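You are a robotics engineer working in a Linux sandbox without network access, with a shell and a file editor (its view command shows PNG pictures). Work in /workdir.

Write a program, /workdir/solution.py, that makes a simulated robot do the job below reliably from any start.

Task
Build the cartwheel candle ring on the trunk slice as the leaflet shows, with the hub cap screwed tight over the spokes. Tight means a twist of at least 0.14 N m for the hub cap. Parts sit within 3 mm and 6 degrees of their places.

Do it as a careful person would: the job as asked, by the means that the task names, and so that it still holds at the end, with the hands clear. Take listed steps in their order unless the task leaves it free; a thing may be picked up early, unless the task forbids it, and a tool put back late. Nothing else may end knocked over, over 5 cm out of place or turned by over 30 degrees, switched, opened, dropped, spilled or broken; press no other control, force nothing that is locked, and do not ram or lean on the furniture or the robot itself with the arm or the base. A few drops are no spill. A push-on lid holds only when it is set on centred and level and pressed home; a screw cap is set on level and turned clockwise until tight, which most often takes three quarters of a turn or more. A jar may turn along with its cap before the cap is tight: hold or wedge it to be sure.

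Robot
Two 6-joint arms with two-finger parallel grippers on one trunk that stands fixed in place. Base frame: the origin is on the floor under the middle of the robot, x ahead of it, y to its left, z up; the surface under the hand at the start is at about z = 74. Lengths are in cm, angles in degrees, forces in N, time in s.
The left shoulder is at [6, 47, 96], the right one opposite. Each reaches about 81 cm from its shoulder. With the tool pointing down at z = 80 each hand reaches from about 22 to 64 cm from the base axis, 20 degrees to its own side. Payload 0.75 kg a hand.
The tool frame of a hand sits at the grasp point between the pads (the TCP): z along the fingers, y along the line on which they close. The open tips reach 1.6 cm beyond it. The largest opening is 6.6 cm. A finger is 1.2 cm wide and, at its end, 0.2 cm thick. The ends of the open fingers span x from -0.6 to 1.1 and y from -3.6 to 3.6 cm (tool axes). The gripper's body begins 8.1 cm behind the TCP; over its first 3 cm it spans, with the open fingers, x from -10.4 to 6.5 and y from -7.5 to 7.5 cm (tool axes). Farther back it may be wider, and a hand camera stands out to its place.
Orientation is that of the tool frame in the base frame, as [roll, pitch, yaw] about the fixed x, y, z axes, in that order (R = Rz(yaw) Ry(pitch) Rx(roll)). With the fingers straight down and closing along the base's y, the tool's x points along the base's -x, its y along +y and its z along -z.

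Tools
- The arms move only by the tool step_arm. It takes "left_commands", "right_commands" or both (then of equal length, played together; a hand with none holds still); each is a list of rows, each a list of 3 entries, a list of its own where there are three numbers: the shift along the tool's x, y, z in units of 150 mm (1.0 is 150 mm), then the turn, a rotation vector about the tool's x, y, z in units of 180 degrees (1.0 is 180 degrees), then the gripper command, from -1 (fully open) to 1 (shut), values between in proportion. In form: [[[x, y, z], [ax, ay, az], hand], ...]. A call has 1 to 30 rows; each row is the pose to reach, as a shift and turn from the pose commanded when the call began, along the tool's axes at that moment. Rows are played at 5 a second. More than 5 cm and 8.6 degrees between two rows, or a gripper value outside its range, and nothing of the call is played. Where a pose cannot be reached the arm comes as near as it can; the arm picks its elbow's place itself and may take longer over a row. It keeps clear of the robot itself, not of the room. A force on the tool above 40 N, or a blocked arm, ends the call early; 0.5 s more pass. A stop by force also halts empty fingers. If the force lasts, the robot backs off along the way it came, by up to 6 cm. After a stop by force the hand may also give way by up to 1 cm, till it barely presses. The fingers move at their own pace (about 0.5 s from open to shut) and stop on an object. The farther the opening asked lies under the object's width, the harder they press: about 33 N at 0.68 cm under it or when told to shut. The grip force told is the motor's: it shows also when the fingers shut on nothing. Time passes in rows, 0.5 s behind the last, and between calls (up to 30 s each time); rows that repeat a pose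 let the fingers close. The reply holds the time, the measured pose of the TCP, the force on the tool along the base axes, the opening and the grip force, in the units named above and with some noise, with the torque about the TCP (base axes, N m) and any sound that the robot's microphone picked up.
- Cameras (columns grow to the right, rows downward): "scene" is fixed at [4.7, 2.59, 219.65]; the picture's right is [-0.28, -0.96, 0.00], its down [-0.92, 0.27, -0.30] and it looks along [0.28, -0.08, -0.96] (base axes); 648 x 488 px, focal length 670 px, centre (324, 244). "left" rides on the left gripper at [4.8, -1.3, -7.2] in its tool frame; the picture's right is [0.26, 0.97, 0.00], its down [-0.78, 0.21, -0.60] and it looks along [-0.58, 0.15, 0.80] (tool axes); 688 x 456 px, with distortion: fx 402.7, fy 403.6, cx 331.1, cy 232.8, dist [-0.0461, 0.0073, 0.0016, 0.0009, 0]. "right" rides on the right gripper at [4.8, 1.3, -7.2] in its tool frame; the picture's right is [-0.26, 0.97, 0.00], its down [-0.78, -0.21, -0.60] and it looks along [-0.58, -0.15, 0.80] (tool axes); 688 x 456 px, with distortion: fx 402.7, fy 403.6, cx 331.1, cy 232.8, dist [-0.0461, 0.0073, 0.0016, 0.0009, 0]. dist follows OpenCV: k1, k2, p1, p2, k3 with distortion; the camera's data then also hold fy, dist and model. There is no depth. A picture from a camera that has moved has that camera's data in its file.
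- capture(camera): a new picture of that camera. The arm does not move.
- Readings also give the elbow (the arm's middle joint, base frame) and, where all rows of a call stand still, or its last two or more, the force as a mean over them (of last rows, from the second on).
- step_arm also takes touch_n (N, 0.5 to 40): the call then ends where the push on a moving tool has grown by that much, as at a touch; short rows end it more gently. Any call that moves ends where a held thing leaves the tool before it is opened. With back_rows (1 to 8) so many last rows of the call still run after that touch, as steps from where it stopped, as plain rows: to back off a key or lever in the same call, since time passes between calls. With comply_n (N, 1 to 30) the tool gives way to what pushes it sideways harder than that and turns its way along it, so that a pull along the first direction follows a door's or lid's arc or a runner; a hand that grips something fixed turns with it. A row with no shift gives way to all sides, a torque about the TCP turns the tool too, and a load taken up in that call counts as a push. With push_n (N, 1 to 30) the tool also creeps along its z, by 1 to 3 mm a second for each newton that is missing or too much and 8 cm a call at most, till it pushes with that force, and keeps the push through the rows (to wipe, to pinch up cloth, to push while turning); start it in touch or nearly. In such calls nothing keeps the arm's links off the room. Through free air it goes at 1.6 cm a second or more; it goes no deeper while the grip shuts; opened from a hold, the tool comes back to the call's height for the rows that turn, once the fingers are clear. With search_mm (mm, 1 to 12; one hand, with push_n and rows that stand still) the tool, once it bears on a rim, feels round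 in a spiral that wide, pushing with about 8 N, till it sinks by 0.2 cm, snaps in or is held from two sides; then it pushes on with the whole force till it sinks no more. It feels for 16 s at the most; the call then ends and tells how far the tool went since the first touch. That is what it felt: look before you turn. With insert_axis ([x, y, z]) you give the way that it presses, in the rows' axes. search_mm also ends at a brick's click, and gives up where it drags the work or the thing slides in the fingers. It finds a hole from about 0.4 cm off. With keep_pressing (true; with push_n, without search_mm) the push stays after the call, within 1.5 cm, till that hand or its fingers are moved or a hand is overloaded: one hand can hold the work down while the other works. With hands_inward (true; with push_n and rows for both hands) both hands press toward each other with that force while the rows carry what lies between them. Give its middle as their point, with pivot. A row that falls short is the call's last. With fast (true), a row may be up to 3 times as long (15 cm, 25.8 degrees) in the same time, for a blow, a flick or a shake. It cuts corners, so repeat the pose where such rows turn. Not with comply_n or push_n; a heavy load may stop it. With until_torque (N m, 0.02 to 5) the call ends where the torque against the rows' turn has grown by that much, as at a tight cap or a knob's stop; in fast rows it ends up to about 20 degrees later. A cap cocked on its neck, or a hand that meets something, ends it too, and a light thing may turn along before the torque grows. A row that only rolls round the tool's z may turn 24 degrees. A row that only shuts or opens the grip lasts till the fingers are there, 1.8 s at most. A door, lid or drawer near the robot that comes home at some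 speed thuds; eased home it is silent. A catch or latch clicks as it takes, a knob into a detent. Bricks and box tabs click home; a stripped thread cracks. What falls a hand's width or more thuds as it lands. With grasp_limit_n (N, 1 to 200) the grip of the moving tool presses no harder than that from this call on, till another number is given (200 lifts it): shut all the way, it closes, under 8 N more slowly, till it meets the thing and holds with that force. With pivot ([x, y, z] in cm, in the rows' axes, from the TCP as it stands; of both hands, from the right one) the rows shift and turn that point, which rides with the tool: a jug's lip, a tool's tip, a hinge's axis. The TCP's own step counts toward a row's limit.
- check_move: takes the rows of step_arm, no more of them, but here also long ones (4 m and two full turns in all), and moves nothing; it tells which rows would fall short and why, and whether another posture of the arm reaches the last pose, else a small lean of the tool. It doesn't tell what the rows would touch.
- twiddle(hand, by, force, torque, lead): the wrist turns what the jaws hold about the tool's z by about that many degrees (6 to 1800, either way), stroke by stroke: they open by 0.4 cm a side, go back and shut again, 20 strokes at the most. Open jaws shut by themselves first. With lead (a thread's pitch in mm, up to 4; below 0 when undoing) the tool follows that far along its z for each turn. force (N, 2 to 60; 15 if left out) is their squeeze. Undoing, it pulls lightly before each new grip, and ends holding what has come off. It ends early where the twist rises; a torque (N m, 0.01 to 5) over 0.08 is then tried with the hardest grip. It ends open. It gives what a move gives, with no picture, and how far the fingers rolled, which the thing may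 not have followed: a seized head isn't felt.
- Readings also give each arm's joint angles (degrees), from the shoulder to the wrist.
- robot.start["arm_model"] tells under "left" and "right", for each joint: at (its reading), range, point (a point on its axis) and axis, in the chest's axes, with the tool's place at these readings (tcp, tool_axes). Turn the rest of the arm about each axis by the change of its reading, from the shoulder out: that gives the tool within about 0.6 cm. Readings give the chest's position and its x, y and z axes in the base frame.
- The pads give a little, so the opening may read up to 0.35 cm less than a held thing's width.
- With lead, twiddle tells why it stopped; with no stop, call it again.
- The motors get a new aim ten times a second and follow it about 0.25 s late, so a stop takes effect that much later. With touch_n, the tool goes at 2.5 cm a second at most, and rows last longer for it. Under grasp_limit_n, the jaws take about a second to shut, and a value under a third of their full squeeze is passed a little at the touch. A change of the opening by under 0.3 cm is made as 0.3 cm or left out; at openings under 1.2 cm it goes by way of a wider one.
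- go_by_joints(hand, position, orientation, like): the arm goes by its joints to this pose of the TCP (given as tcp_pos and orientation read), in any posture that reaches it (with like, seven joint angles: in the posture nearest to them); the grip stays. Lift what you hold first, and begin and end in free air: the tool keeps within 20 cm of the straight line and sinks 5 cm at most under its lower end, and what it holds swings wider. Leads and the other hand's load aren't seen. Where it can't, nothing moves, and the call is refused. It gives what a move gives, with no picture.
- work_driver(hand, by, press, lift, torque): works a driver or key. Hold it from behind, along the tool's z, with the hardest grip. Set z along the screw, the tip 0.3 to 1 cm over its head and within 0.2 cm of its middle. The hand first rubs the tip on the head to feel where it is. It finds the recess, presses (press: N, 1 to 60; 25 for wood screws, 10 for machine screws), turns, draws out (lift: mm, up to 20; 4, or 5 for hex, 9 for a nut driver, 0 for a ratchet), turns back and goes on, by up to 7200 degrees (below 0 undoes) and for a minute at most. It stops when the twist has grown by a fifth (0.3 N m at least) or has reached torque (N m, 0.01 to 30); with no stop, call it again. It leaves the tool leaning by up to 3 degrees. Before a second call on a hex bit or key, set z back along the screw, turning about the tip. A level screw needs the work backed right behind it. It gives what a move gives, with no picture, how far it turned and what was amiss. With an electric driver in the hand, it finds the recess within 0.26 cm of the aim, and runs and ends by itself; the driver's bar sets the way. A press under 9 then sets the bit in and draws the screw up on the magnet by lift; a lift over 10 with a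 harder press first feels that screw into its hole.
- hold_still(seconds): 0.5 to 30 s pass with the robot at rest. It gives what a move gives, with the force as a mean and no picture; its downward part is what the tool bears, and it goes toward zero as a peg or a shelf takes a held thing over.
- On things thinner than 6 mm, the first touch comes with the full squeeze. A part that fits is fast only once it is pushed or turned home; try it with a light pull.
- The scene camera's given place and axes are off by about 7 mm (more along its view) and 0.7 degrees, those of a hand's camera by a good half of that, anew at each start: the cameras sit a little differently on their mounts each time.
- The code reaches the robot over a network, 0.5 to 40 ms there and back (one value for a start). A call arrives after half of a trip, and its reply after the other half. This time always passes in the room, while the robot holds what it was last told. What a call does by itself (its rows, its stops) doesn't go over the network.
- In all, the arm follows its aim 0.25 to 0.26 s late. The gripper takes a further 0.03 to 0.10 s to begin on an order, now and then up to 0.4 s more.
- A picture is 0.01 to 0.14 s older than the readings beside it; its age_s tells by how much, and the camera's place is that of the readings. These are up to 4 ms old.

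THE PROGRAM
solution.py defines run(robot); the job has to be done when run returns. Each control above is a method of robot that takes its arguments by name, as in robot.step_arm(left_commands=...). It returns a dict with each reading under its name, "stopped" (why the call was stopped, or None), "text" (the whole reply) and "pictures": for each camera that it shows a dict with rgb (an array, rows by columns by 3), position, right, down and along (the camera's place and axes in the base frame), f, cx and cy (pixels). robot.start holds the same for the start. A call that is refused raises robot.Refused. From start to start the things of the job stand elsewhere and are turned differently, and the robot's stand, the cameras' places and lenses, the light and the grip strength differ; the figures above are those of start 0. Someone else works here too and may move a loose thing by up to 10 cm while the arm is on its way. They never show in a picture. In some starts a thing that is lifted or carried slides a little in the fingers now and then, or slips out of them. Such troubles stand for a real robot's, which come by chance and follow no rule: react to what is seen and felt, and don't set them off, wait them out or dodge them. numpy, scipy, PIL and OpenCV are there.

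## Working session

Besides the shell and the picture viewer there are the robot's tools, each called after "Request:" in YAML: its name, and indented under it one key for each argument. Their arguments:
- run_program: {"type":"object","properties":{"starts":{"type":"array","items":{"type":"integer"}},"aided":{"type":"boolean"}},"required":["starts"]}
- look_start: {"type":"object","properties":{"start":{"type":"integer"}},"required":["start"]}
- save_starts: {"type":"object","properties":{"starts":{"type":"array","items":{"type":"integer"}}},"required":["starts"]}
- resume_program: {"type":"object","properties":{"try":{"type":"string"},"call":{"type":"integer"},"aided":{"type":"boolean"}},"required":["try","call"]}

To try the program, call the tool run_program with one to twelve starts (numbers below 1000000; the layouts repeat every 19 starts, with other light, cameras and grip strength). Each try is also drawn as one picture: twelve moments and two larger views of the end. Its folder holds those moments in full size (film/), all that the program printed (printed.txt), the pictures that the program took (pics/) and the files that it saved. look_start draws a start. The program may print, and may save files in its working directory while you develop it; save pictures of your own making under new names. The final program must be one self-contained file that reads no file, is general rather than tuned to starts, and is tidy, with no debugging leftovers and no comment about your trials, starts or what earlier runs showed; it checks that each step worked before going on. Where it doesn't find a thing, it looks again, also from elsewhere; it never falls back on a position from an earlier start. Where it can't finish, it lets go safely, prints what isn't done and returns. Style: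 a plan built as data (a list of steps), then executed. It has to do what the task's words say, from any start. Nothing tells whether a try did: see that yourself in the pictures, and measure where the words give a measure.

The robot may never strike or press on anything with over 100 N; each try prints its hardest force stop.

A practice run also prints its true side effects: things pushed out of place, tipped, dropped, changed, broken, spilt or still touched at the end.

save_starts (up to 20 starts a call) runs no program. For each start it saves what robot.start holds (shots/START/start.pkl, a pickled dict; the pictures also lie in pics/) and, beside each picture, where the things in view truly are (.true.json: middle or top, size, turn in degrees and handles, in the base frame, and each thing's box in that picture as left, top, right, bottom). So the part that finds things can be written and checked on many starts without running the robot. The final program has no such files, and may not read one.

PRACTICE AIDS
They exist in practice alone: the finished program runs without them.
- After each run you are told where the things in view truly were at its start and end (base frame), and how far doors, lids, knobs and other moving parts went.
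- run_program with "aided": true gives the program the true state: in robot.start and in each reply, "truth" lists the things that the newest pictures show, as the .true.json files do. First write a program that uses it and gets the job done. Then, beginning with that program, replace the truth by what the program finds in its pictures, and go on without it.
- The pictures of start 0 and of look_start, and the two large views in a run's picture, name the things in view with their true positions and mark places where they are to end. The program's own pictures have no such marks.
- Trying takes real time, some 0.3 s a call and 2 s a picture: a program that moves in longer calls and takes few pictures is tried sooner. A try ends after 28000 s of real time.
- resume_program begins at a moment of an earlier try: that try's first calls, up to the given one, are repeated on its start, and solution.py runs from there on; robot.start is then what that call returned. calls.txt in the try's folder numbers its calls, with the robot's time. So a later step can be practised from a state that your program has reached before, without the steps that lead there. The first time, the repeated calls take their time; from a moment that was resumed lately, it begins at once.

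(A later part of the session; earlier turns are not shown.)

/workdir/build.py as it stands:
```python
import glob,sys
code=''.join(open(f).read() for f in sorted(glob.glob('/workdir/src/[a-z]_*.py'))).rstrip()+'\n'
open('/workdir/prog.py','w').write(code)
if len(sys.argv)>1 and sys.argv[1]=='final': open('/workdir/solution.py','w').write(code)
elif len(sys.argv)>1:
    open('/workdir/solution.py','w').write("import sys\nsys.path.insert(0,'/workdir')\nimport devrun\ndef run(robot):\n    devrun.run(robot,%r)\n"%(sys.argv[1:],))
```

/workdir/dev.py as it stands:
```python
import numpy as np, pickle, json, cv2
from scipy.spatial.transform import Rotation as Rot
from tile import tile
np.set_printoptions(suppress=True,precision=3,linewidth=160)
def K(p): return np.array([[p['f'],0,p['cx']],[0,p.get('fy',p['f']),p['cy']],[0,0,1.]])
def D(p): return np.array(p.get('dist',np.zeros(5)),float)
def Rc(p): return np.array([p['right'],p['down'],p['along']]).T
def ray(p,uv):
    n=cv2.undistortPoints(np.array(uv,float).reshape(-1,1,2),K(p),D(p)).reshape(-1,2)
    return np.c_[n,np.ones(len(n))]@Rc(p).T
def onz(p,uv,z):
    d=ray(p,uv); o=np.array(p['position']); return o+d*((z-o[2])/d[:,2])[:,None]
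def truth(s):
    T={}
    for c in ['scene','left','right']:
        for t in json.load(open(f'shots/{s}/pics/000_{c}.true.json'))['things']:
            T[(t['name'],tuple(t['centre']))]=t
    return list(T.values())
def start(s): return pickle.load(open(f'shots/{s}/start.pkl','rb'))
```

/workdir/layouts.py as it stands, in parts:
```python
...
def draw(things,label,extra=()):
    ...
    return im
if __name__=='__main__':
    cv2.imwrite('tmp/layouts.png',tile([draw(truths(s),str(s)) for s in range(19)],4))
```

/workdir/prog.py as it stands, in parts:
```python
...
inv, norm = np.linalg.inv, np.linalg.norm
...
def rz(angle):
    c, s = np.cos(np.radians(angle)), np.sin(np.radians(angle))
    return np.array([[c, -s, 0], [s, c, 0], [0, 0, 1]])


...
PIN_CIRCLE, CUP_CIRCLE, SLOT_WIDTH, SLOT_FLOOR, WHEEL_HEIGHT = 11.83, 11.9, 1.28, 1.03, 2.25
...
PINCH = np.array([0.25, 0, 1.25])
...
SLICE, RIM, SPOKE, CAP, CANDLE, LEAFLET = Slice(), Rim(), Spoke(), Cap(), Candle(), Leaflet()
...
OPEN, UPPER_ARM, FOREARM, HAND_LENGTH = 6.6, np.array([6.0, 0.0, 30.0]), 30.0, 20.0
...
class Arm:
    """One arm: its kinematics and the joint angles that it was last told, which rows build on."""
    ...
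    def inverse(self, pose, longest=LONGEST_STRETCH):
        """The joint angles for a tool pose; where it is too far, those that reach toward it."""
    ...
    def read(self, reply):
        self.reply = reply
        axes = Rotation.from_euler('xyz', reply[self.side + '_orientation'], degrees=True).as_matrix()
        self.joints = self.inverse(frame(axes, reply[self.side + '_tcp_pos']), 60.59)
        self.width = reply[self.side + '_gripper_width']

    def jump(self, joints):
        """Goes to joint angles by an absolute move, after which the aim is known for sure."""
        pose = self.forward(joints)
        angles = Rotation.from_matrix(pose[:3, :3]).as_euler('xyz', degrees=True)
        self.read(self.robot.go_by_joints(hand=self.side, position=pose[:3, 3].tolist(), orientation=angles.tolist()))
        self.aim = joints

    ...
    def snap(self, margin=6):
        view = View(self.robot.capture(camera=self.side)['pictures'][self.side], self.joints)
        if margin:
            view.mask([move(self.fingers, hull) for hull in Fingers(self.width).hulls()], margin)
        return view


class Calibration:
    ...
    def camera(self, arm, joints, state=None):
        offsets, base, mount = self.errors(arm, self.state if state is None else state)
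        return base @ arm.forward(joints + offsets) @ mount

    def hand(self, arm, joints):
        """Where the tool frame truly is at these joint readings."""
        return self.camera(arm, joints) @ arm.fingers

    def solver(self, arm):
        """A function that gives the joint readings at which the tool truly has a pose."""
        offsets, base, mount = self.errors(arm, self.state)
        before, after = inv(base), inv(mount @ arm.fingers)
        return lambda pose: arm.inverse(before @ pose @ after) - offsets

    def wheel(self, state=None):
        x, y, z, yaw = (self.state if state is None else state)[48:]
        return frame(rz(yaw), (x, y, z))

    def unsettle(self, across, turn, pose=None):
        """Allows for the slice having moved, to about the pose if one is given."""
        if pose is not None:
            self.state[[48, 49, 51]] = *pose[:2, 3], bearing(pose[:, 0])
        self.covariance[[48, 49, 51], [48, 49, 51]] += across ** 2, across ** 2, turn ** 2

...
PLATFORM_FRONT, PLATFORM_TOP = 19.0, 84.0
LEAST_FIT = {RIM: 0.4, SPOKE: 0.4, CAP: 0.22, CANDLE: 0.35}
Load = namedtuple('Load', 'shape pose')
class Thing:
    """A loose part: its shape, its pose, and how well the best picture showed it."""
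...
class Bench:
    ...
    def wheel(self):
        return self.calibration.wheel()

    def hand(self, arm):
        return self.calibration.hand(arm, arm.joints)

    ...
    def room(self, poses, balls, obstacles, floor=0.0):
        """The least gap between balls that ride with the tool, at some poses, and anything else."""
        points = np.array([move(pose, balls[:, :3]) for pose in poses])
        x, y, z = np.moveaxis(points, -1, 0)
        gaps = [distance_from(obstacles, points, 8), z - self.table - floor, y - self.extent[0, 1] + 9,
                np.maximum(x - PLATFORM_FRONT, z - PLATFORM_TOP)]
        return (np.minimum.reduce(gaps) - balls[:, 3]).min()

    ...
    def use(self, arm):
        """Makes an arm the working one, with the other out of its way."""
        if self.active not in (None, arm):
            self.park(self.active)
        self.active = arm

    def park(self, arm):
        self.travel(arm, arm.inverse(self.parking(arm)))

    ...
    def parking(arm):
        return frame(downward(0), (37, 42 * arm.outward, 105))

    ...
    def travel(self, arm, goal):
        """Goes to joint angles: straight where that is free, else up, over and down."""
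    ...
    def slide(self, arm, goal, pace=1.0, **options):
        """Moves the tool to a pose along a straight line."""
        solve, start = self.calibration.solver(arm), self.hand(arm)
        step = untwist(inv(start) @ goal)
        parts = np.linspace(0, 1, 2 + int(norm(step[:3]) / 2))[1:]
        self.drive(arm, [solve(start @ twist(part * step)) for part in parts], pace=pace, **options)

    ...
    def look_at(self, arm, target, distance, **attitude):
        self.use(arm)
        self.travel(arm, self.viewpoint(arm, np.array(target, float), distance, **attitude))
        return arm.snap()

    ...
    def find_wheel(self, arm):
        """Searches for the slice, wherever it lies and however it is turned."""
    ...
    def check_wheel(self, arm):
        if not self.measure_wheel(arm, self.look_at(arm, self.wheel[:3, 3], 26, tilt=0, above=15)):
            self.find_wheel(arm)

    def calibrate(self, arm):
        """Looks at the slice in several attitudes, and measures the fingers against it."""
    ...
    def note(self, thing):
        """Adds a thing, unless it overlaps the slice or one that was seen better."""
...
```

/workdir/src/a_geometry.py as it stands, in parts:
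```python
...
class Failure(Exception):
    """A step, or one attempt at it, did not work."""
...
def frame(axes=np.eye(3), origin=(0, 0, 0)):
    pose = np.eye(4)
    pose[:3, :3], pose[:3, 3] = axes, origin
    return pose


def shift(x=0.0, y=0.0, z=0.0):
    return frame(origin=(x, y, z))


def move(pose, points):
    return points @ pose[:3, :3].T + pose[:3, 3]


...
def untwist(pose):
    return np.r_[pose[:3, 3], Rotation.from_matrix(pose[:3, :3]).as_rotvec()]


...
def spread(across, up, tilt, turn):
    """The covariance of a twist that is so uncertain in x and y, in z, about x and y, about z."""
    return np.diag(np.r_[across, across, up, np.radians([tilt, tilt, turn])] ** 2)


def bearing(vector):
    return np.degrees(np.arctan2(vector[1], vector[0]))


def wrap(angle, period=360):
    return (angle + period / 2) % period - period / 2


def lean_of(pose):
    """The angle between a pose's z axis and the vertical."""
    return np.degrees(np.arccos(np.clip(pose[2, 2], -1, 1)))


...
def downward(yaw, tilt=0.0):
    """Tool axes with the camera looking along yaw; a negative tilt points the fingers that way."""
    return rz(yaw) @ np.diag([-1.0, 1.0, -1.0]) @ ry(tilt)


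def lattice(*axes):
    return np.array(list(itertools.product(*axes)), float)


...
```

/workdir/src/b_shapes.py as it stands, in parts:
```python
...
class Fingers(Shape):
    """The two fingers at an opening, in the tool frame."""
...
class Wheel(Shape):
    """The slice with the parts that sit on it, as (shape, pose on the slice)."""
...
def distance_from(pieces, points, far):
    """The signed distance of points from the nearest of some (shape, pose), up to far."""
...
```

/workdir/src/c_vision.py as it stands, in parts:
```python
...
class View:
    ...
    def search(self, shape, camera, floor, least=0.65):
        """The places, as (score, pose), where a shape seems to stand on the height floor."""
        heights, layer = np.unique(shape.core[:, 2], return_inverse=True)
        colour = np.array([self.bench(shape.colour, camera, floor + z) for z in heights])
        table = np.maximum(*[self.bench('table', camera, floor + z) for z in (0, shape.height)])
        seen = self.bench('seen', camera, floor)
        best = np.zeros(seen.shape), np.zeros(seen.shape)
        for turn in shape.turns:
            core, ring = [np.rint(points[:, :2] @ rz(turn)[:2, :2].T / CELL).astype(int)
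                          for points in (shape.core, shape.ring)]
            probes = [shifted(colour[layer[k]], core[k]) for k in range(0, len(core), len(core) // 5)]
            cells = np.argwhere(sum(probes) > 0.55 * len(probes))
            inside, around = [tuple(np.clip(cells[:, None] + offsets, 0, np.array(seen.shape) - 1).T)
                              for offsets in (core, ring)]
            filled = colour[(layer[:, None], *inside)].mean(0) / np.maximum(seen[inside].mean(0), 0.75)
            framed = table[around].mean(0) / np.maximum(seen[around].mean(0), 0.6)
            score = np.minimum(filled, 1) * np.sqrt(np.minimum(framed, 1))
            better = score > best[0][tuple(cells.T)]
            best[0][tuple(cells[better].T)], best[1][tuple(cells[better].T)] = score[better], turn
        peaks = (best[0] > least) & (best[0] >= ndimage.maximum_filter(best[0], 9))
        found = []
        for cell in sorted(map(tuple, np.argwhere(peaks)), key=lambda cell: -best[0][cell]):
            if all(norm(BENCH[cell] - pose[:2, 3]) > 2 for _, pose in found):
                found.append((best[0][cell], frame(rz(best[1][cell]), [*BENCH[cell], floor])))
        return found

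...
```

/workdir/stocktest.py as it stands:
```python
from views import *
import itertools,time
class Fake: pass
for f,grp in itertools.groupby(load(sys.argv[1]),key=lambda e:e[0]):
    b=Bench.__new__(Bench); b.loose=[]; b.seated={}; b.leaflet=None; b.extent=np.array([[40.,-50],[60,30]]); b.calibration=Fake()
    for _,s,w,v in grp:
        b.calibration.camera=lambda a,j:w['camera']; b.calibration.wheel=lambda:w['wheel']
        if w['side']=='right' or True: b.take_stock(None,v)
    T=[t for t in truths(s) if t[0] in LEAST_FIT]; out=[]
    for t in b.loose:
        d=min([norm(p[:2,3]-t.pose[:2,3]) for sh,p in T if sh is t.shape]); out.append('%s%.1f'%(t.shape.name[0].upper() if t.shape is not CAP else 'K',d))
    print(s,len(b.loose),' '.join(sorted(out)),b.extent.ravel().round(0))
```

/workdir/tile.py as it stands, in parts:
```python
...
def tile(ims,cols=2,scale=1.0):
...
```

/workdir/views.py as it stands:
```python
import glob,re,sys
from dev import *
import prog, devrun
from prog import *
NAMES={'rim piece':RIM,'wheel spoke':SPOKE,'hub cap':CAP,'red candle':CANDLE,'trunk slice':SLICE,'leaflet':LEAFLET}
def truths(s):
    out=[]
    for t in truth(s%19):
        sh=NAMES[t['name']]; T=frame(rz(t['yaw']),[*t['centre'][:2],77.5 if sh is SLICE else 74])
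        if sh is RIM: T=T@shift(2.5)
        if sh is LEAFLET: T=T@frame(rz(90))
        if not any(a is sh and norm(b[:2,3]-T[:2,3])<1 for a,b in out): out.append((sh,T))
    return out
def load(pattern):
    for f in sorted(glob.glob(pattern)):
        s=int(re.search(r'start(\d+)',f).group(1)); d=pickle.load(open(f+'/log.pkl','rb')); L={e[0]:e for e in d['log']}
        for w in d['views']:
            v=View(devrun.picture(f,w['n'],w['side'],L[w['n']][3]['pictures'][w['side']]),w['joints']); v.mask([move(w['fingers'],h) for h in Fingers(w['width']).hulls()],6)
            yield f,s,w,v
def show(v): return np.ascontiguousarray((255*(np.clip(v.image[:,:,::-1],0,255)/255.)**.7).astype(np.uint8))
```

View /workdir/tmp/a.png

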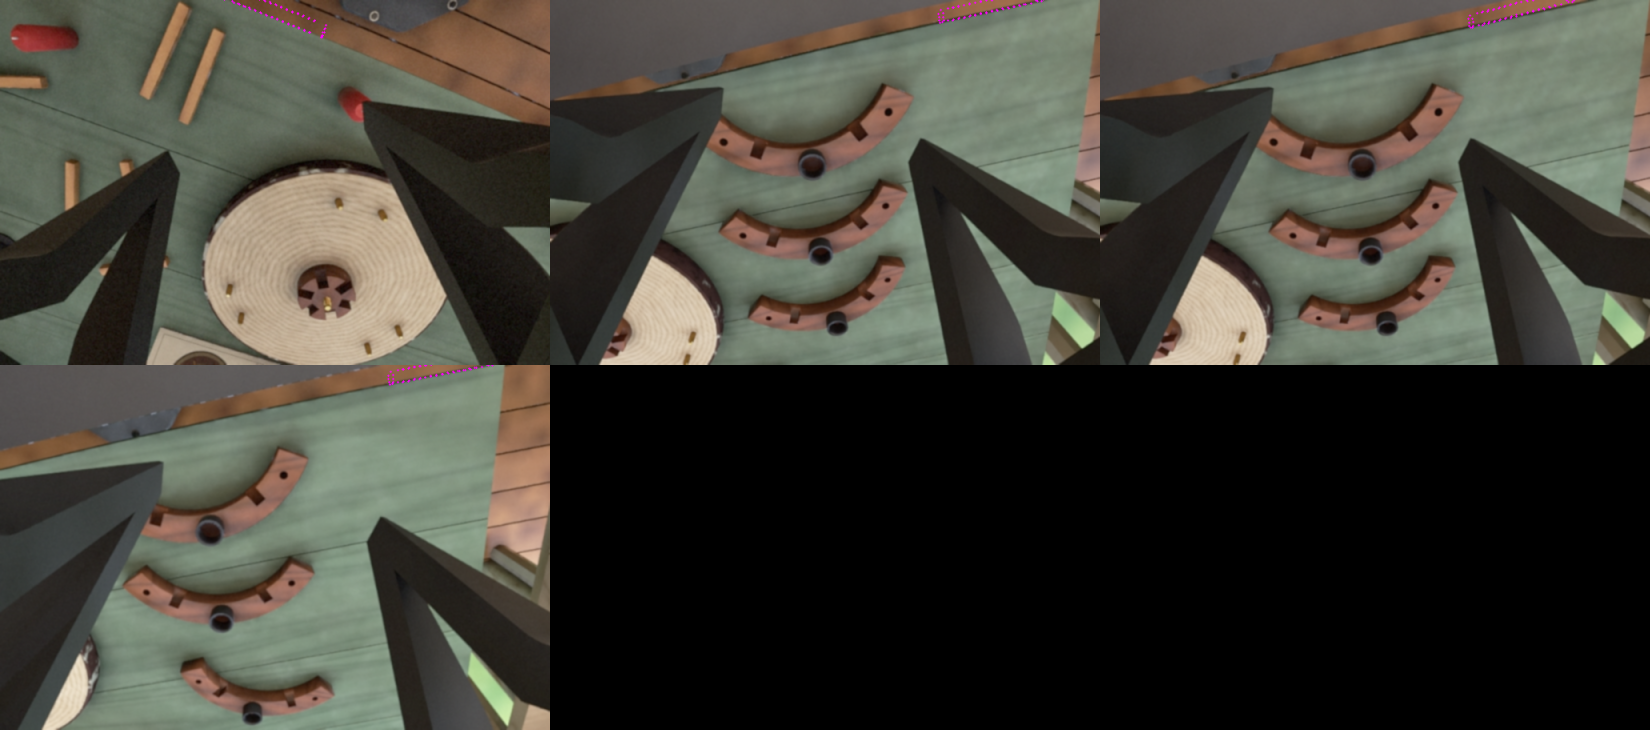

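```bash
cd /workdir && sed -i 's/np.maximum(seen\[around\].mean(0), 0.6)/np.maximum(seen[around].mean(0), 0.85)/' src/c_vision.py && python3 build.py && python3 stocktest.py 'runs/0[01][09]_start*'
cat > src/f_planning.py <<'E'
# ---------------------------------------------------------------------------- grasps

# pose: the tool's, in the part's frame, as the fingers come; held: the same once they have shut.
Grasp = namedtuple('Grasp', 'cost opening pose held')
# width and force: of the grip. entry: how far over its seat the part first meets something.
# play: how far off it may be and still go in. reach: from the shoulder, for an easy seat.
Part = namedtuple('Part', 'shape side width force entry play reach turns seats grasps')
Transfer = namedtuple('Transfer', 'cost thing turn grasp')


def grasps(opening, tips, tilts, offsets=(0,), yaws=(0,), skews=(0,), pinch=PINCH):
    """Grasps with the fingertips at the height tips, the most upright ones first."""
    found = []
    for tilt, offset, yaw, skew in lattice(tilts, offsets, yaws, skews):
        height = tips + 0.35 * np.cos(np.radians(tilt)) + 0.5 * abs(np.sin(np.radians(tilt)))
        pose, held = [frame(downward(yaw + turn, tilt), (offset, 0, height)) @ shift(*-pinch) for turn in (skew, 0)]
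        cost = (tilt / 22) ** 2 + 1.2 * abs(offset - offsets[0]) + (3 + abs(skew) / 10 if skew else 0)
        found.append(Grasp(cost, opening + abs(skew) / 25, pose, held))
    return sorted(found, key=lambda grasp: grasp.cost)


TILTS = range(-48, 41, 8)
ALL_ROUND = range(0, 360, 15)
CUPS = [frame(rz(90 + 120 * k)) @ shift(CUP_CIRCLE) for k in range(3)]
RIMS = Part(RIM, 'left', 2.97, 200, 1.75, 0.12, 69, (0,), CUPS, grasps(4.8, 2.6, TILTS, yaws=ALL_ROUND))
SPOKES = Part(SPOKE, 'right', 1.2, 200, 1.22, 0.05, 57, (0, 180),
              [frame(rz(60 * k)) @ shift(6.79, 0, SLOT_FLOOR) for k in range(6)],
              grasps(3.0, 0.2, TILTS, offsets=(-1.7, -0.9), skews=(0, -25, 25, -48, 48)))
HUB_CAP = Part(CAP, 'right', 3.2, 200, 1.25, 0.06, 57, ALL_ROUND, [shift(z=WHEEL_HEIGHT)],
               grasps(5.2, 0.75, TILTS, pinch=PINCH * [0.2, 1, 1]))
CANDLES = Part(CANDLE, 'right', 2.2, 15, 1.8, 0.07, 69, ALL_ROUND, [cup @ shift(z=WHEEL_HEIGHT) for cup in CUPS],
               grasps(4.6, 3.0, range(-56, 41, 8)))
PARTS = {part.shape: part for part in (RIMS, SPOKES, HUB_CAP, CANDLES)}
STUD_GRASPS = grasps(2.6, WHEEL_HEIGHT + 0.15, range(-56, 17, 8), yaws=ALL_ROUND)


class Planner(Bench):
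    """Chooses parts, grasps and places that an arm can reach and where its gripper has room."""

    def open_seats(self, part):
        return [k for k in range(len(part.seats)) if (part.shape, k) not in self.seated]

    def seat_poses(self, part):
        return {k: self.wheel @ part.seats[k] for k in self.open_seats(part)}

    def best_hold(self, arm, part, places, tool, opening, upright=False):
        """The cheapest (cost, key, turn) for having the tool at a part in one of some places."""
        solve, holds = self.calibration.solver(arm), []
        for (key, place), turn in itertools.product(places.items(), part.turns):
            pose = place @ frame(rz(turn)) @ tool
            joints = solve(pose)
            slack = min(arm.slack(joints), arm.slack(solve(shift(z=part.entry + 2) @ pose)))
            if slack > 2 and not (upright and lean_of(pose) < 176):
                holds.append((max(8 - slack, 0) ** 2 / 12 + abs(joints[5]) / 150 + abs(joints[3]) / 60
                              + norm(place[:2, 3] - self.wheel[:2, 3]) / 25, key, turn, pose))
        balls, obstacles = Fingers(opening).balls(), self.obstacles()
        for cost, key, turn, pose in sorted(holds, key=lambda hold: hold[0]):
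            others = [piece for piece in obstacles if piece[1] is not places[key]]
            if self.room([pose, pose @ shift(z=-2), pose @ shift(z=-5)], balls, others) > 0.02:
                return cost, key, turn
        return None

    def best_seat(self, arm, part, tool):
        return self.best_hold(arm, part, self.seat_poses(part), tool, part.width + 1, upright=part is HUB_CAP)

    def best_transfer(self, arm, part, things, destination):
        """The best way to take one of some things so that destination(tool) finds a hold for it."""
        best = None
        for grasp in part.grasps:
            if best and grasp.cost + 1 > best.cost:
                break
            end = destination(grasp.held)
            start = end and self.best_hold(arm, part, {thing: thing.pose for thing in things}, grasp.pose, grasp.opening)
            if start and (not best or grasp.cost + start[0] + end[0] < best.cost):
                best = Transfer(grasp.cost + start[0] + end[0], start[1], start[2], grasp)
        return best

    def free_spots(self, part, apart=None, lane=()):
        """Poses on the bare table that lie handy for a part's arm and off the slice's lane."""
        shoulder, outline, spots = self.arms[part.side].shoulder, part.shape.outline(), []
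        others = [(thing.shape, thing.pose) for thing in self.things() if thing is not apart]
        others += [(SLICE, shift(*place, self.table + 9)) for place in (self.wheel[:2, 3], *lane)]
        (x0, y0), (x1, y1) = self.extent
        for x, y in lattice(np.arange(x0 + 2, x1, 3), np.arange(y0 + 2, y1, 3)):
            reach = norm([x, y] - shoulder[:2])
            for turn in (range(0, 360, 30) if part is RIMS else (0,)) if 32 < reach < 56 else ():
                pose = frame(rz(bearing([x, y] - shoulder[:2]) + turn), (x, y, self.table))
                points = move(pose, outline)
                gap = distance_from(others, points, 6).min()
                if gap > 2 and (points[:, :2] > self.extent[0]).all() and (points[:, :2] < self.extent[1] + 4).all():
                    spots.append((abs(reach - 44) / 4 - gap, pose))
        return [pose for _, pose in sorted(spots, key=lambda spot: spot[0])]

    def stud_hold(self, arm, goal):
        """The tool's pose on the slice with which an arm can pull it by its stud to a place."""
        solve, obstacles = self.calibration.solver(arm), self.obstacles()
        way, holds = shift(*goal - self.wheel[:2, 3]), []
        for grasp in STUD_GRASPS:
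            ends = [solve(offset @ self.wheel @ grasp.pose) for offset in (np.eye(4), shift(z=2), way)]
            slack = min(map(arm.slack, ends))
            if slack > 0.5:
                holds.append((grasp.cost + max(8 - slack, 0) ** 2 / 12 + abs(ends[0][5]) / 40, grasp))
        for _, grasp in sorted(holds, key=lambda hold: hold[0]):
            if self.room([self.wheel @ grasp.pose], Fingers(grasp.opening).balls(), obstacles) > 0.02:
                return grasp
        return None

    def lane(self, goal):
        return np.linspace(self.wheel[:2, 3], goal, 6)

    def in_the_way(self, goal, things):
        lane = self.lane(goal)
        return [thing for thing in things
                if norm(thing.outline()[:, None, :2] - lane[1:], axis=2).min() < SLICE.radius + 0.8]

    def best_pull(self, part):
        """The arm, and the place to which it should pull the slice for a part's seats to be in reach."""
        here, shoulder = self.wheel[:2, 3], self.arms[part.side].shoulder[:2]
        points = np.array([pose[:2, 3] - here for pose in self.seat_poses(part).values()]) * (part.reach > 60)
        nearest = min(here[0], max(self.extent[0, 0] + 10, PLATFORM_FRONT + SLICE.radius + 1))
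        pulls = []
        for step in lattice(np.arange(-20, 0.1), np.arange(-20, 20.1)):
            beyond = max(norm(here + step + points - shoulder, axis=1).max() - part.reach, 0)
            gain = norm(here - shoulder) - norm(here + step - shoulder)
            if here[0] + step[0] >= nearest and gain > 1.5:
                cost = 3 * beyond + norm(step) + (norm(step) - gain) + 4 * len(self.in_the_way(here + step, self.loose))
                pulls.append((cost, here + step))
        for side in sorted(self.arms, key=lambda side: side != part.side):
            if self.stud_hold(self.arms[side], here):
                for _, goal in sorted(pulls, key=lambda pull: pull[0]):
                    if norm(goal - self.arms[side].shoulder[:2]) < norm(here - self.arms[side].shoulder[:2]) \
                            and self.stud_hold(self.arms[side], goal):
                        return self.arms[side], goal
        raise Failure(f'the slice cannot be brought within reach for a {part.shape.name}')


E
cat > src/g_handling.py <<'E'
# ---------------------------------------------------------------------------- handling

SURVEYS = {'left': [(28, 12), (28, 36), (46, 42), (46, 24), (64, 40), (66, 20)],
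           'right': [(28, -8), (27, -30), (30, -54), (46, -56), (44, -38), (46, -20), (64, -18), (66, -36), (64, -54)]}
# Sideways offsets, in units of a part's play, for one try at a seat after another.
DITHER = np.array([[0, 0], [0, 0], [0, 1], [0, -1], [1.5, 0], [-1.5, 0], [1, 2], [-1, -2], [-1, 2], [1, -2]])
TIGHT = 0.22


class Builder(Planner):
    """Takes parts up, sets them down and fits them, and pulls the slice to where it is needed."""

    def pick(self, arm, part, transfer):
        _, thing, turn, grasp = transfer
        self.use(arm)
        arm.opening = grasp.opening
        self.take_stock(arm, self.look_at(arm, thing.pose[:3, 3], 22, yaw=bearing(
            -(thing.pose @ frame(rz(turn)) @ grasp.pose)[:, 0]), tilt=0))
        thing = self.identify(thing)
        over = thing.pose @ frame(rz(turn)) @ grasp.pose
        rise = thing.pose[2, 3] + thing.shape.height + 1.2 - move(over, PINCH)[2]
        self.travel(arm, self.calibration.solver(arm)(over @ shift(z=rise / over[2, 2] - 0.5)))
        self.measure_thing(arm, arm.snap(), thing)
        place = thing.pose @ frame(rz(turn))
        self.slide(arm, place @ grasp.pose)
        self.settle(arm, place @ grasp.pose, 0.12)
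        self.loose.remove(thing)
        arm.grip(0.0, grasp_limit_n=part.force)
        if not self.holds(arm, part):
            raise Failure(f'the {part.shape.name} is not in the fingers')
        self.load = Load(part.shape, inv(grasp.held))
        self.slide(arm, shift(z=2.5) @ self.hand(arm))
        self.measure_load(arm, arm.snap())

    def identify(self, thing):
        """The present record of a thing, turned like the earlier one; fails if it lies elsewhere."""
        turns = PARTS[thing.shape].turns
        for other in self.loose:
            if other.shape is thing.shape and norm(other.pose[:2, 3] - thing.pose[:2, 3]) < 1.5:
                change = bearing(other.pose[:, 0]) - bearing(thing.pose[:, 0])
                rest = 0 if turns is ALL_ROUND else wrap(change, 360 / len(turns))
                if abs(rest) < 6:
                    other.pose = other.pose @ frame(rz(rest - change))
                    return other
        raise Failure(f'the {thing.shape.name} lies elsewhere now')

    @staticmethod
    def holds(arm, part):
        return -0.6 < arm.width - part.width < 0.45

    def settle(self, arm, goal, tolerance, tries=3):
        """Repeats a move till the readings agree with it."""
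        for _ in range(tries):
            gap = untwist(inv(goal) @ self.hand(arm))
            if norm(gap[:3]) < tolerance and norm(gap[3:]) < tolerance / 8:
                return
            self.slide(arm, goal)

    def release(self, arm, width):
        """Eases the arm, opens the fingers and draws them off along their own length."""
        self.drive(arm, [arm.joints])
        self.load = None
        arm.grip(min(width + 1.0, OPEN))
        self.slide(arm, shift(z=1) @ self.hand(arm) @ shift(z=-4.5), pace=1.5)

    def set_down(self, arm, part, spots):
        """Stands the held part on the first of some spots that proves to be free and in reach."""
        for spot in spots:
            hold = self.best_hold(arm, part, {0: spot}, inv(self.load.pose), part.width + 1)
            thing = Thing(part.shape, spot @ frame(rz(hold[2])) if hold else spot)
            if not hold or any(other.gap(thing.outline()) < 1.5 for other in self.loose):
                continue
            self.travel(arm, self.calibration.solver(arm)(shift(z=CANDLE.height + 2) @ thing.pose @ inv(self.load.pose)))
            self.measure_load(arm, arm.snap())
            for height in (0.8, -0.3):
                self.slide(arm, shift(z=height) @ thing.pose @ inv(self.load.pose), pace=height + 0.8)
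            self.loose.append(thing)
            self.release(arm, part.width)
            return self.take_stock(arm, self.look_at(arm, spot[:3, 3], 26))
        raise Failure(f'there is no spot for the {part.shape.name}')

    def move_to(self, part, things, spots):
        """Moves one of some things to one of some spots, with whichever arm can do it."""
        spots = spots[:40]
        for side in sorted(self.arms, key=lambda side: side != part.side):
            arm = self.arms[side]
            transfer = self.best_transfer(arm, part, things, lambda tool: self.best_hold(
                arm, part, dict(enumerate(spots[:12])), tool, part.width + 1))
            if transfer:
                self.pick(arm, part, transfer)
                return self.set_down(arm, part, spots)
        raise Failure(f'the {part.shape.name} cannot be moved')

    def pull_slice(self, part):
        arm, goal = self.best_pull(part)
        for thing in self.in_the_way(goal, self.loose)[:1]:
            blocker = PARTS[thing.shape]
            return self.move_to(blocker, [thing], self.free_spots(blocker, thing, self.lane(goal)))
        grasp = self.stud_hold(arm, goal)
        self.use(arm)
        arm.opening = grasp.opening
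        self.travel(arm, self.calibration.solver(arm)(self.wheel @ grasp.pose @ shift(z=-5)))
        before = self.wheel[:2, 3]
        if not self.measure_wheel(arm, arm.snap()) or norm(self.wheel[:2, 3] - before) > 1:
            self.check_wheel(arm)
            raise Failure('the slice has been moved')
        self.slide(arm, self.wheel @ grasp.pose)
        self.settle(arm, self.wheel @ grasp.pose, 0.1)
        arm.grip(0.0, grasp_limit_n=200)
        start, target = self.hand(arm), shift(*goal - self.wheel[:2, 3]) @ self.wheel @ grasp.pose
        try:
            self.slide(arm, target)
            short = (target - self.hand(arm))[:2, 3]
            if norm(short) > 0.7:
                self.slide(arm, shift(*short) @ target)
        finally:
            self.calibration.unsettle(0.6, 4, shift(*(self.hand(arm) - start)[:2, 3]) @ self.wheel)
        self.release(arm, 1.4)
        self.check_wheel(arm)

    def seat_gap(self, arm, seat):
        """How the held part lies off its seat, as a twist in the seat's frame."""
        return untwist(inv(self.wheel @ seat) @ self.hand(arm) @ self.load.pose)

    def inspect(self, arm, part):
        view = arm.snap()
        if not self.holds(arm, part):
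            raise Failure(f'the {part.shape.name} has slipped out')
        if not self.measure_load(arm, view) or not self.measure_wheel(arm, view):
            raise Failure(f'the {part.shape.name} and its seat are not both in view')

    def insert(self, arm, part, seat):
        """Lowers the held part into a seat; where it lands on the edge, it is lifted and aimed anew."""
        def tool(x=0.0, y=0.0, z=0.0):
            return self.wheel @ seat @ shift(x, y, z) @ inv(self.load.pose)

        self.travel(arm, self.calibration.solver(arm)(tool(z=part.entry + 1.5)))
        self.inspect(arm, part)
        for offset in DITHER * part.play:
            self.slide(arm, tool(*offset, part.entry + 0.5))
            self.inspect(arm, part)
            self.settle(arm, tool(*offset, part.entry + 0.35), 0.1, 2)
            self.slide(arm, tool(*offset, part.entry - 0.55), pace=0.3)
            if self.seat_gap(arm, seat)[2] < part.entry - 0.25:
                self.slide(arm, tool(*self.seat_gap(arm, seat)[:2], -0.4), pace=0.5)
                self.inspect(arm, part)
                if self.seat_gap(arm, seat)[2] < 0.2 or part is HUB_CAP:
                    return
        raise Failure(f'the {part.shape.name} does not go into its seat')

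    def screw(self, arm, part, seat):
        for _ in range(3):
            reply = self.robot.twiddle(hand=arm.side, by=720, force=20, torque=TIGHT, lead=1.5)
            arm.read(reply)
            arm.aim = arm.joints
            print(reply['text'])
            break
        arm.opening = arm.width

    def is_seated(self, arm, view, part, seat):
        """Whether a view shows a part in a seat."""
        expected = inv(self.calibration.camera(arm, view.joints)) @ self.wheel
        others = [(shape, expected @ pose) for shape, pose in Wheel(self.seated.values()).pieces]
        fit = view.fit(part.shape, expected @ seat, spread(0.1, 0.2, 1.5, 1), others)
        gap = untwist(inv(expected @ seat) @ fit.pose)
        return fit.score > LEAST_FIT[part.shape] and norm(gap[:3]) < 0.25 and np.degrees(norm(gap[3:5])) < 4

    def fetch(self, arm, part):
        """Takes up a part so that it can go into a seat, or else does one thing to that end."""
        things = [thing for thing in self.loose if thing.shape is part.shape]
        if not things:
            return self.survey(arm, SURVEYS[arm.side], turn=40)
        transfer = self.best_transfer(arm, part, things, lambda tool: self.best_seat(arm, part, tool))
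        if transfer:
            return self.pick(arm, part, transfer)
        grasp = next((grasp for grasp in part.grasps if self.best_seat(arm, part, grasp.held)), None)
        if not grasp:
            return self.pull_slice(part)
        spots = (spot for spot in self.free_spots(part, things[0] if len(things) == 1 else None)
                 if self.best_hold(arm, part, {0: spot}, grasp.held, grasp.opening))
        self.move_to(part, things, list(itertools.islice(spots, 40)))

    def advance(self, part):
        """Does the next thing toward having one more part of a kind in its seat."""
        arm = self.arms[part.side]
        if not self.load:
            return self.fetch(arm, part)
        hold = self.active is arm and self.load.shape is part.shape and self.best_seat(arm, part, inv(self.load.pose))
        if not hold:
            return self.set_down(self.active, PARTS[self.load.shape], self.free_spots(PARTS[self.load.shape]))
        _, index, turn = hold
        seat = part.seats[index] @ frame(rz(turn))
        self.insert(arm, part, seat)
        if part is HUB_CAP:
            self.screw(arm, part, seat)
        self.release(arm, part.width)
        view = arm.snap()
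        self.measure_wheel(arm, view)
        self.is_seated(arm, view, part, seat)
        self.seated[part.shape, index] = part.shape, seat

    def recover(self):
        """Brings the working hand up clear after a failure, with its part if it still holds it."""
        arm = self.active
        if self.load and not self.holds(arm, PARTS[self.load.shape]):
            self.load = None
        if not self.load:
            arm.grip(min(max(arm.width + 1, 3), OPEN))
        if self.hand(arm)[2, 3] < self.table + 14:
            self.slide(arm, shift(z=3) @ self.hand(arm) @ shift(z=-2))

    # The steps of the plan

    def prepare(self):
        for side in ('right', 'left'):
            self.arms[side].jump(self.arms[side].inverse(self.parking(self.arms[side])))
        self.find_wheel(self.arms['left'])
        for side in ('left', 'right'):
            self.calibrate(self.arms[side])

    def find_parts(self):
        for side in ('right', 'left'):
            self.survey(self.arms[side], SURVEYS[side])

    def fit(self, part):
        count = len(self.seated)
        for _ in range(16):
            try:
                self.advance(part)
            except Failure as failure:
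                print(f'trying again: {failure}')
                self.recover()
            if len(self.seated) > count:
                return
        raise Failure(f'a {part.shape.name} could not be fitted')

    def finish(self):
        self.check_wheel(self.active)
        self.park(self.active)


E
cat > src/z_run.py <<'E'
# ---------------------------------------------------------------------------- the plan

Step = namedtuple('Step', 'title action arguments')

PLAN = ([Step('find the trunk slice', Builder.prepare, ()), Step('find the parts', Builder.find_parts, ())]
        + [Step(f'{part.shape.name} {k + 1}', Builder.fit, (part,))
           for part in (RIMS, SPOKES, HUB_CAP, CANDLES) for k in range(len(part.seats))]
        + [Step('check the wheel', Builder.finish, ())])


def execute(builder, plan):
    for index, step in enumerate(plan):
        try:
            step.action(builder, *step.arguments)
        except Failure as failure:
            print(f'stopped: {failure}; not done:', ', '.join(step.title for step in plan[index:]))
            return
    print('the candle ring is built')


def run(robot):
    execute(Builder(robot), PLAN)
E
cat > kinsim.py <<'E'
"""Planner-only simulation on the 19 layouts: perfect vision and motion."""
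from views import *
import time, layouts
class B(Builder):
    def __init__(s,n,jitter=0):
        class R: start=start(n)
        Builder.__init__(s,R); s.ev=[]; T=truths(n); rng=np.random.default_rng(jitter*100+n)
        W=[t for sh,t in T if sh is SLICE][0]; s.calibration.state[48:]=*W[:3,3],bearing(W[:,0]); s.w0=W
        for sh,t in T:
            if sh is LEAFLET: s.leaflet=Thing(sh,t)
            elif sh is not SLICE: s.note(Thing(sh,t,1))
        for a in s.arms.values(): a.joints=a.inverse(s.parking(a))
        s.active=s.arms['left']
    def drive(s,arm,route,**k):
        for q in route:
            if arm.slack(q)<0: s.ev.append('!slack%.0f'%arm.slack(q))
        arm.joints=arm.aim=route[-1]
    def take_stock(s,*a): pass
    def measure_thing(s,*a): pass
    def measure_load(s,*a): return True
    def measure_wheel(s,*a): return True
    def is_seated(s,*a): return True
    def screw(s,*a): pass
    def holds(s,*a): return True
    def survey(s,*a,**k): raise SystemExit('survey')
    def pick(s,arm,part,t):
        g=t.grasp; s.ev.append('%s%+.0f%s'%('RSKC'[list(PARTS).index(part.shape)],np.degrees(np.arctan2(-g.held[2,0],-g.held[2,2])),'~' if not np.allclose(g.pose,g.held) else '')); Builder.pick(s,arm,part,t)
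    def set_down(s,*a): s.ev[-1]='('+s.ev[-1]+')'; Builder.set_down(s,*a)
    def pull_slice(s,part):
        w=s.wheel; Builder.pull_slice(s,part); d=(s.wheel-w)[:2,3]
        if norm(d)>.1: s.ev.append('PULL%s[%.0f,%.0f]'%(s.active.side[0],*d))
def grip(a,o,**k): a.opening=o; a.width=o or 1.5
Arm.grip=grip; Arm.snap=lambda a,*k:None
if __name__=='__main__':
    ims=[]
    for n in map(int,sys.argv[1:] or range(19)):
        t=time.time(); b=B(n); assert len(b.loose)==13
        execute(b,PLAN[2:]) if 0 else None
        try:
            for st in PLAN[2:]: st.action(b,*st.arguments)
        except Failure as e: b.ev.append('FAIL %s'%e)
        print(n,' '.join(b.ev),'%.0fs'%(time.time()-t),flush=True)
E
python3 build.py && timeout 500 python3 kinsim.py 0 1 2 2>&1 | tail -30
```

```text
17 13 C0.1 C0.4 C0.5 K0.9 R0.9 R0.9 R1.0 S0.5 S0.5 S0.6 S0.6 S0.6 S0.6 [ 36. -55.  78.  42.]
104 13 C0.3 C0.3 C0.4 K0.2 R0.4 R0.5 R0.6 S0.2 S0.3 S0.3 S0.3 S0.4 S0.4 [ 33. -65.  73.  36.]
143 13 C0.1 C0.3 C0.3 K0.3 R1.2 R1.4 R1.5 S0.1 S0.1 S0.3 S0.4 S0.5 S0.5 [ 27. -50.  81.  53.]
186 11 C0.0 C0.1 K0.4 R0.0 R0.1 R0.2 S0.3 S0.3 S0.3 S0.3 S0.3 [ 22. -53.  73.  52.]
22 13 C0.4 C0.7 C0.7 K0.7 R0.7 R0.9 R1.1 S0.5 S0.5 S0.5 S0.7 S0.8 S0.8 [ 26. -63.  74.  39.]
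225 13 C0.4 C0.5 C0.8 K0.6 R0.3 R0.4 R0.5 S0.3 S0.4 S0.5 S0.5 S0.6 S0.6 [ 23. -58.  76.  47.]
64 13 C0.3 C0.3 C0.6 K0.6 R0.4 R0.5 R0.7 S0.4 S0.4 S0.4 S0.5 S0.5 S0.6 [ 23. -52.  73.  41.]
trying again: no free way for the right arm
trying again: no free way for the right arm
trying again: no free way for the right arm
trying again: no free way for the right arm
trying again: no free way for the right arm
trying again: no free way for the right arm
trying again: no free way for the right arm
trying again: no free way for the right arm
trying again: no free way for the right arm
trying again: no free way for the right arm
trying again: no free way for the right arm
trying again: no free way for the right arm
1 R-0 R+24 (R-0) R+32 !slack-0 S-0 S-0 S+32~ S+24~ !slack-0 S+24~ !slack-0 S+24~ !slack-0 S+24~ !slack-0 S+24~ !slack-0 S+24~ !slack-0 S+24~ !slack-0 S+24~ !slack-0 S+24~ !slack-0 S+24~ !slack-0 S+24~ !slack-0 S+24~ !slack-0 S+24~ !slack-0 S+24~ !slack-0 S+24~ !slack-0 S+24~ !slack-0 FAIL a spoke could not be fitted 6s
trying again: the spoke cannot be moved
trying again: the spoke cannot be moved
trying again: the spoke cannot be moved
trying again: the spoke cannot be moved
trying again: the spoke cannot be moved
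trying again: the spoke cannot be moved
trying again: the spoke cannot be moved
trying again: the spoke cannot be moved
trying again: the spoke cannot be moved
trying again: the spoke cannot be moved
trying again: the spoke cannot be moved
trying again: the spoke cannot be moved
trying again: the spoke cannot be moved
trying again: the spoke cannot be moved
trying again: the spoke cannot be moved
trying again: the spoke cannot be moved
2 R-0 R-8 R+16 S-0 S-0 S-0 S+24 S+32 FAIL a spoke could not be fitted 4s
```

```bash
cd /workdir && python3 - <<'E'
import re
s=open('kinsim.py').read()
s=s.replace("def grip(a,o","""def _fit(s,part):
    c=len(s.seated)
    for _ in range(16):
        s.advance(part)
        if len(s.seated)>c: return
    raise Failure('loop')
def grip(a,o""").replace("for st in PLAN[2:]: st.action(b,*st.arguments)","for st in PLAN[2:-1]: _fit(b,*st.arguments)").replace("except Failure as e: b.ev.append('FAIL %s'%e)","except Failure as e: b.ev.append('FAIL %s'%e); ims.append(layouts.draw(b.obstacles(),str(n)))")
s+="    if ims: cv2.imwrite('tmp/a.png',tile(ims,4))\n"
open('kinsim.py','w').write(s)
E
timeout 550 python3 kinsim.py 2>&1 | tail -30
```

```text
0 R-0 R-24 PULLl[-5,5] R+32 S-0 S-0 S-0 S+8 S+16 S-16 (K+16) K-0 C-0 C+8 FAIL no free way for the right arm 3s
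1 R-0 R+24 (R-0) R+32 !slack-0 S-0 S-0 S+32~ S+24~ FAIL no free way for the right arm 2s
2 R-0 R-8 R+16 S-0 S-0 S-0 S+24 S+32 FAIL the spoke cannot be moved 2s
3 R-8 PULLl[-7,8] R+24 R+32 S-0 S-0 S-0 S+16 S+8 S+16 FAIL no free way for the right arm 2s
4 R-0 R+24 (R-0) R+40 S+16 S+24 (S-0) (S-0) PULLr[-9,-10] S-0 S-0 S+8 S+16 K-0 C-0 C+16 C-24 5s
5 R-0 R+32 (R-0) R+40 S-0 S+16 S+40 PULLr[-6,-7] S-0 S+8 S+8 (K+24) K-0 C-0 C+16 C+24 4s
6 R-0 R-8 R+16 S-0 S-0 S-8 S+24 S+32~ !slack-0 FAIL the spoke cannot be moved 2s
7 R-0 R+16 PULLl[-4,6] (R-0) R+32 S-0 S-0 S-0 S+16 S+16 S+32~ !slack-0 K+8 (!slack-0) !slack-0 K-0 C-8 C+8 C-32 4s
8 R-0 R-0 R-32 S-0 S-0 S+32 S+40 PULLr[-3,-6] S-8 S+16~ (K+16) K-0 C-0 C+16 C-24 3s
9 R-16 (R-0) (S-0) PULLl[-9,9] R+32 R+24 S-0 S-0 S-0 S+24 S-24 S+24~ PULLr[0,-3] K-0 C-0 C+24 C-24 5s
10 R-0 R+24 (R-0) R-40 !slack-0 S+8 S+24 (C-0) (S-0) PULLr[-8,-9] S-8 S-0 S+8 FAIL the spoke cannot be moved 5s
11 R+8 (R-0) PULLl[-2,11] R+24 R+32 S-0 S-0 S+32 S+32 PULLr[-4,-4] S-8 S-0 K-0 C-0 C+16 C+24 4s
12 R-0 R+16 (R-0) R+40 S+8 S+16 (C-0) PULLr[-5,-10] S-0 S-0 S+16 FAIL the spoke cannot be moved 5s
13 R-0 R+32 R-32 S+8 S+24 S+40 PULLr[-7,-7] S-0 S+8 S+8 K-0 C-0 C+8 C-24 2s
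14 R+8 R+24 (R-0) R-40 S+16 S+40 (C-0) (S-0) PULLr[-3,-19] S-0 S+8 S+16 S+8 K-0 C-0 C+8 C+32 5s
15 R-0 R+16 R+32 S-0 S-0 S+40 S+40 (C-0) PULLr[-5,-7] S-16 S+32 (K-8) K-0 C-0 C+16 C-24 4s
16 R-0 R+24 (R-8) R+32 S-0 S-0 S+32 S+40 PULLr[-6,-4] S-0 S-16 K-0 C-0 C-16 FAIL the candle cannot be moved 4s
17 R+24 PULLr[-10,7] R+32 (R-0) R-40 S-0 S+8 S+32 S+40 !slack-0 (C-0) PULLr[-3,-8] S-0 S+24~ (K+32) K-0 C-0 C+8 C-24 5s
18 R-0 R+16 R-32 S-0 S+8 S+40 PULLr[-6,-7] S+8 S-8 S+16 K-0 C-0 C+16 C-24 2s
```

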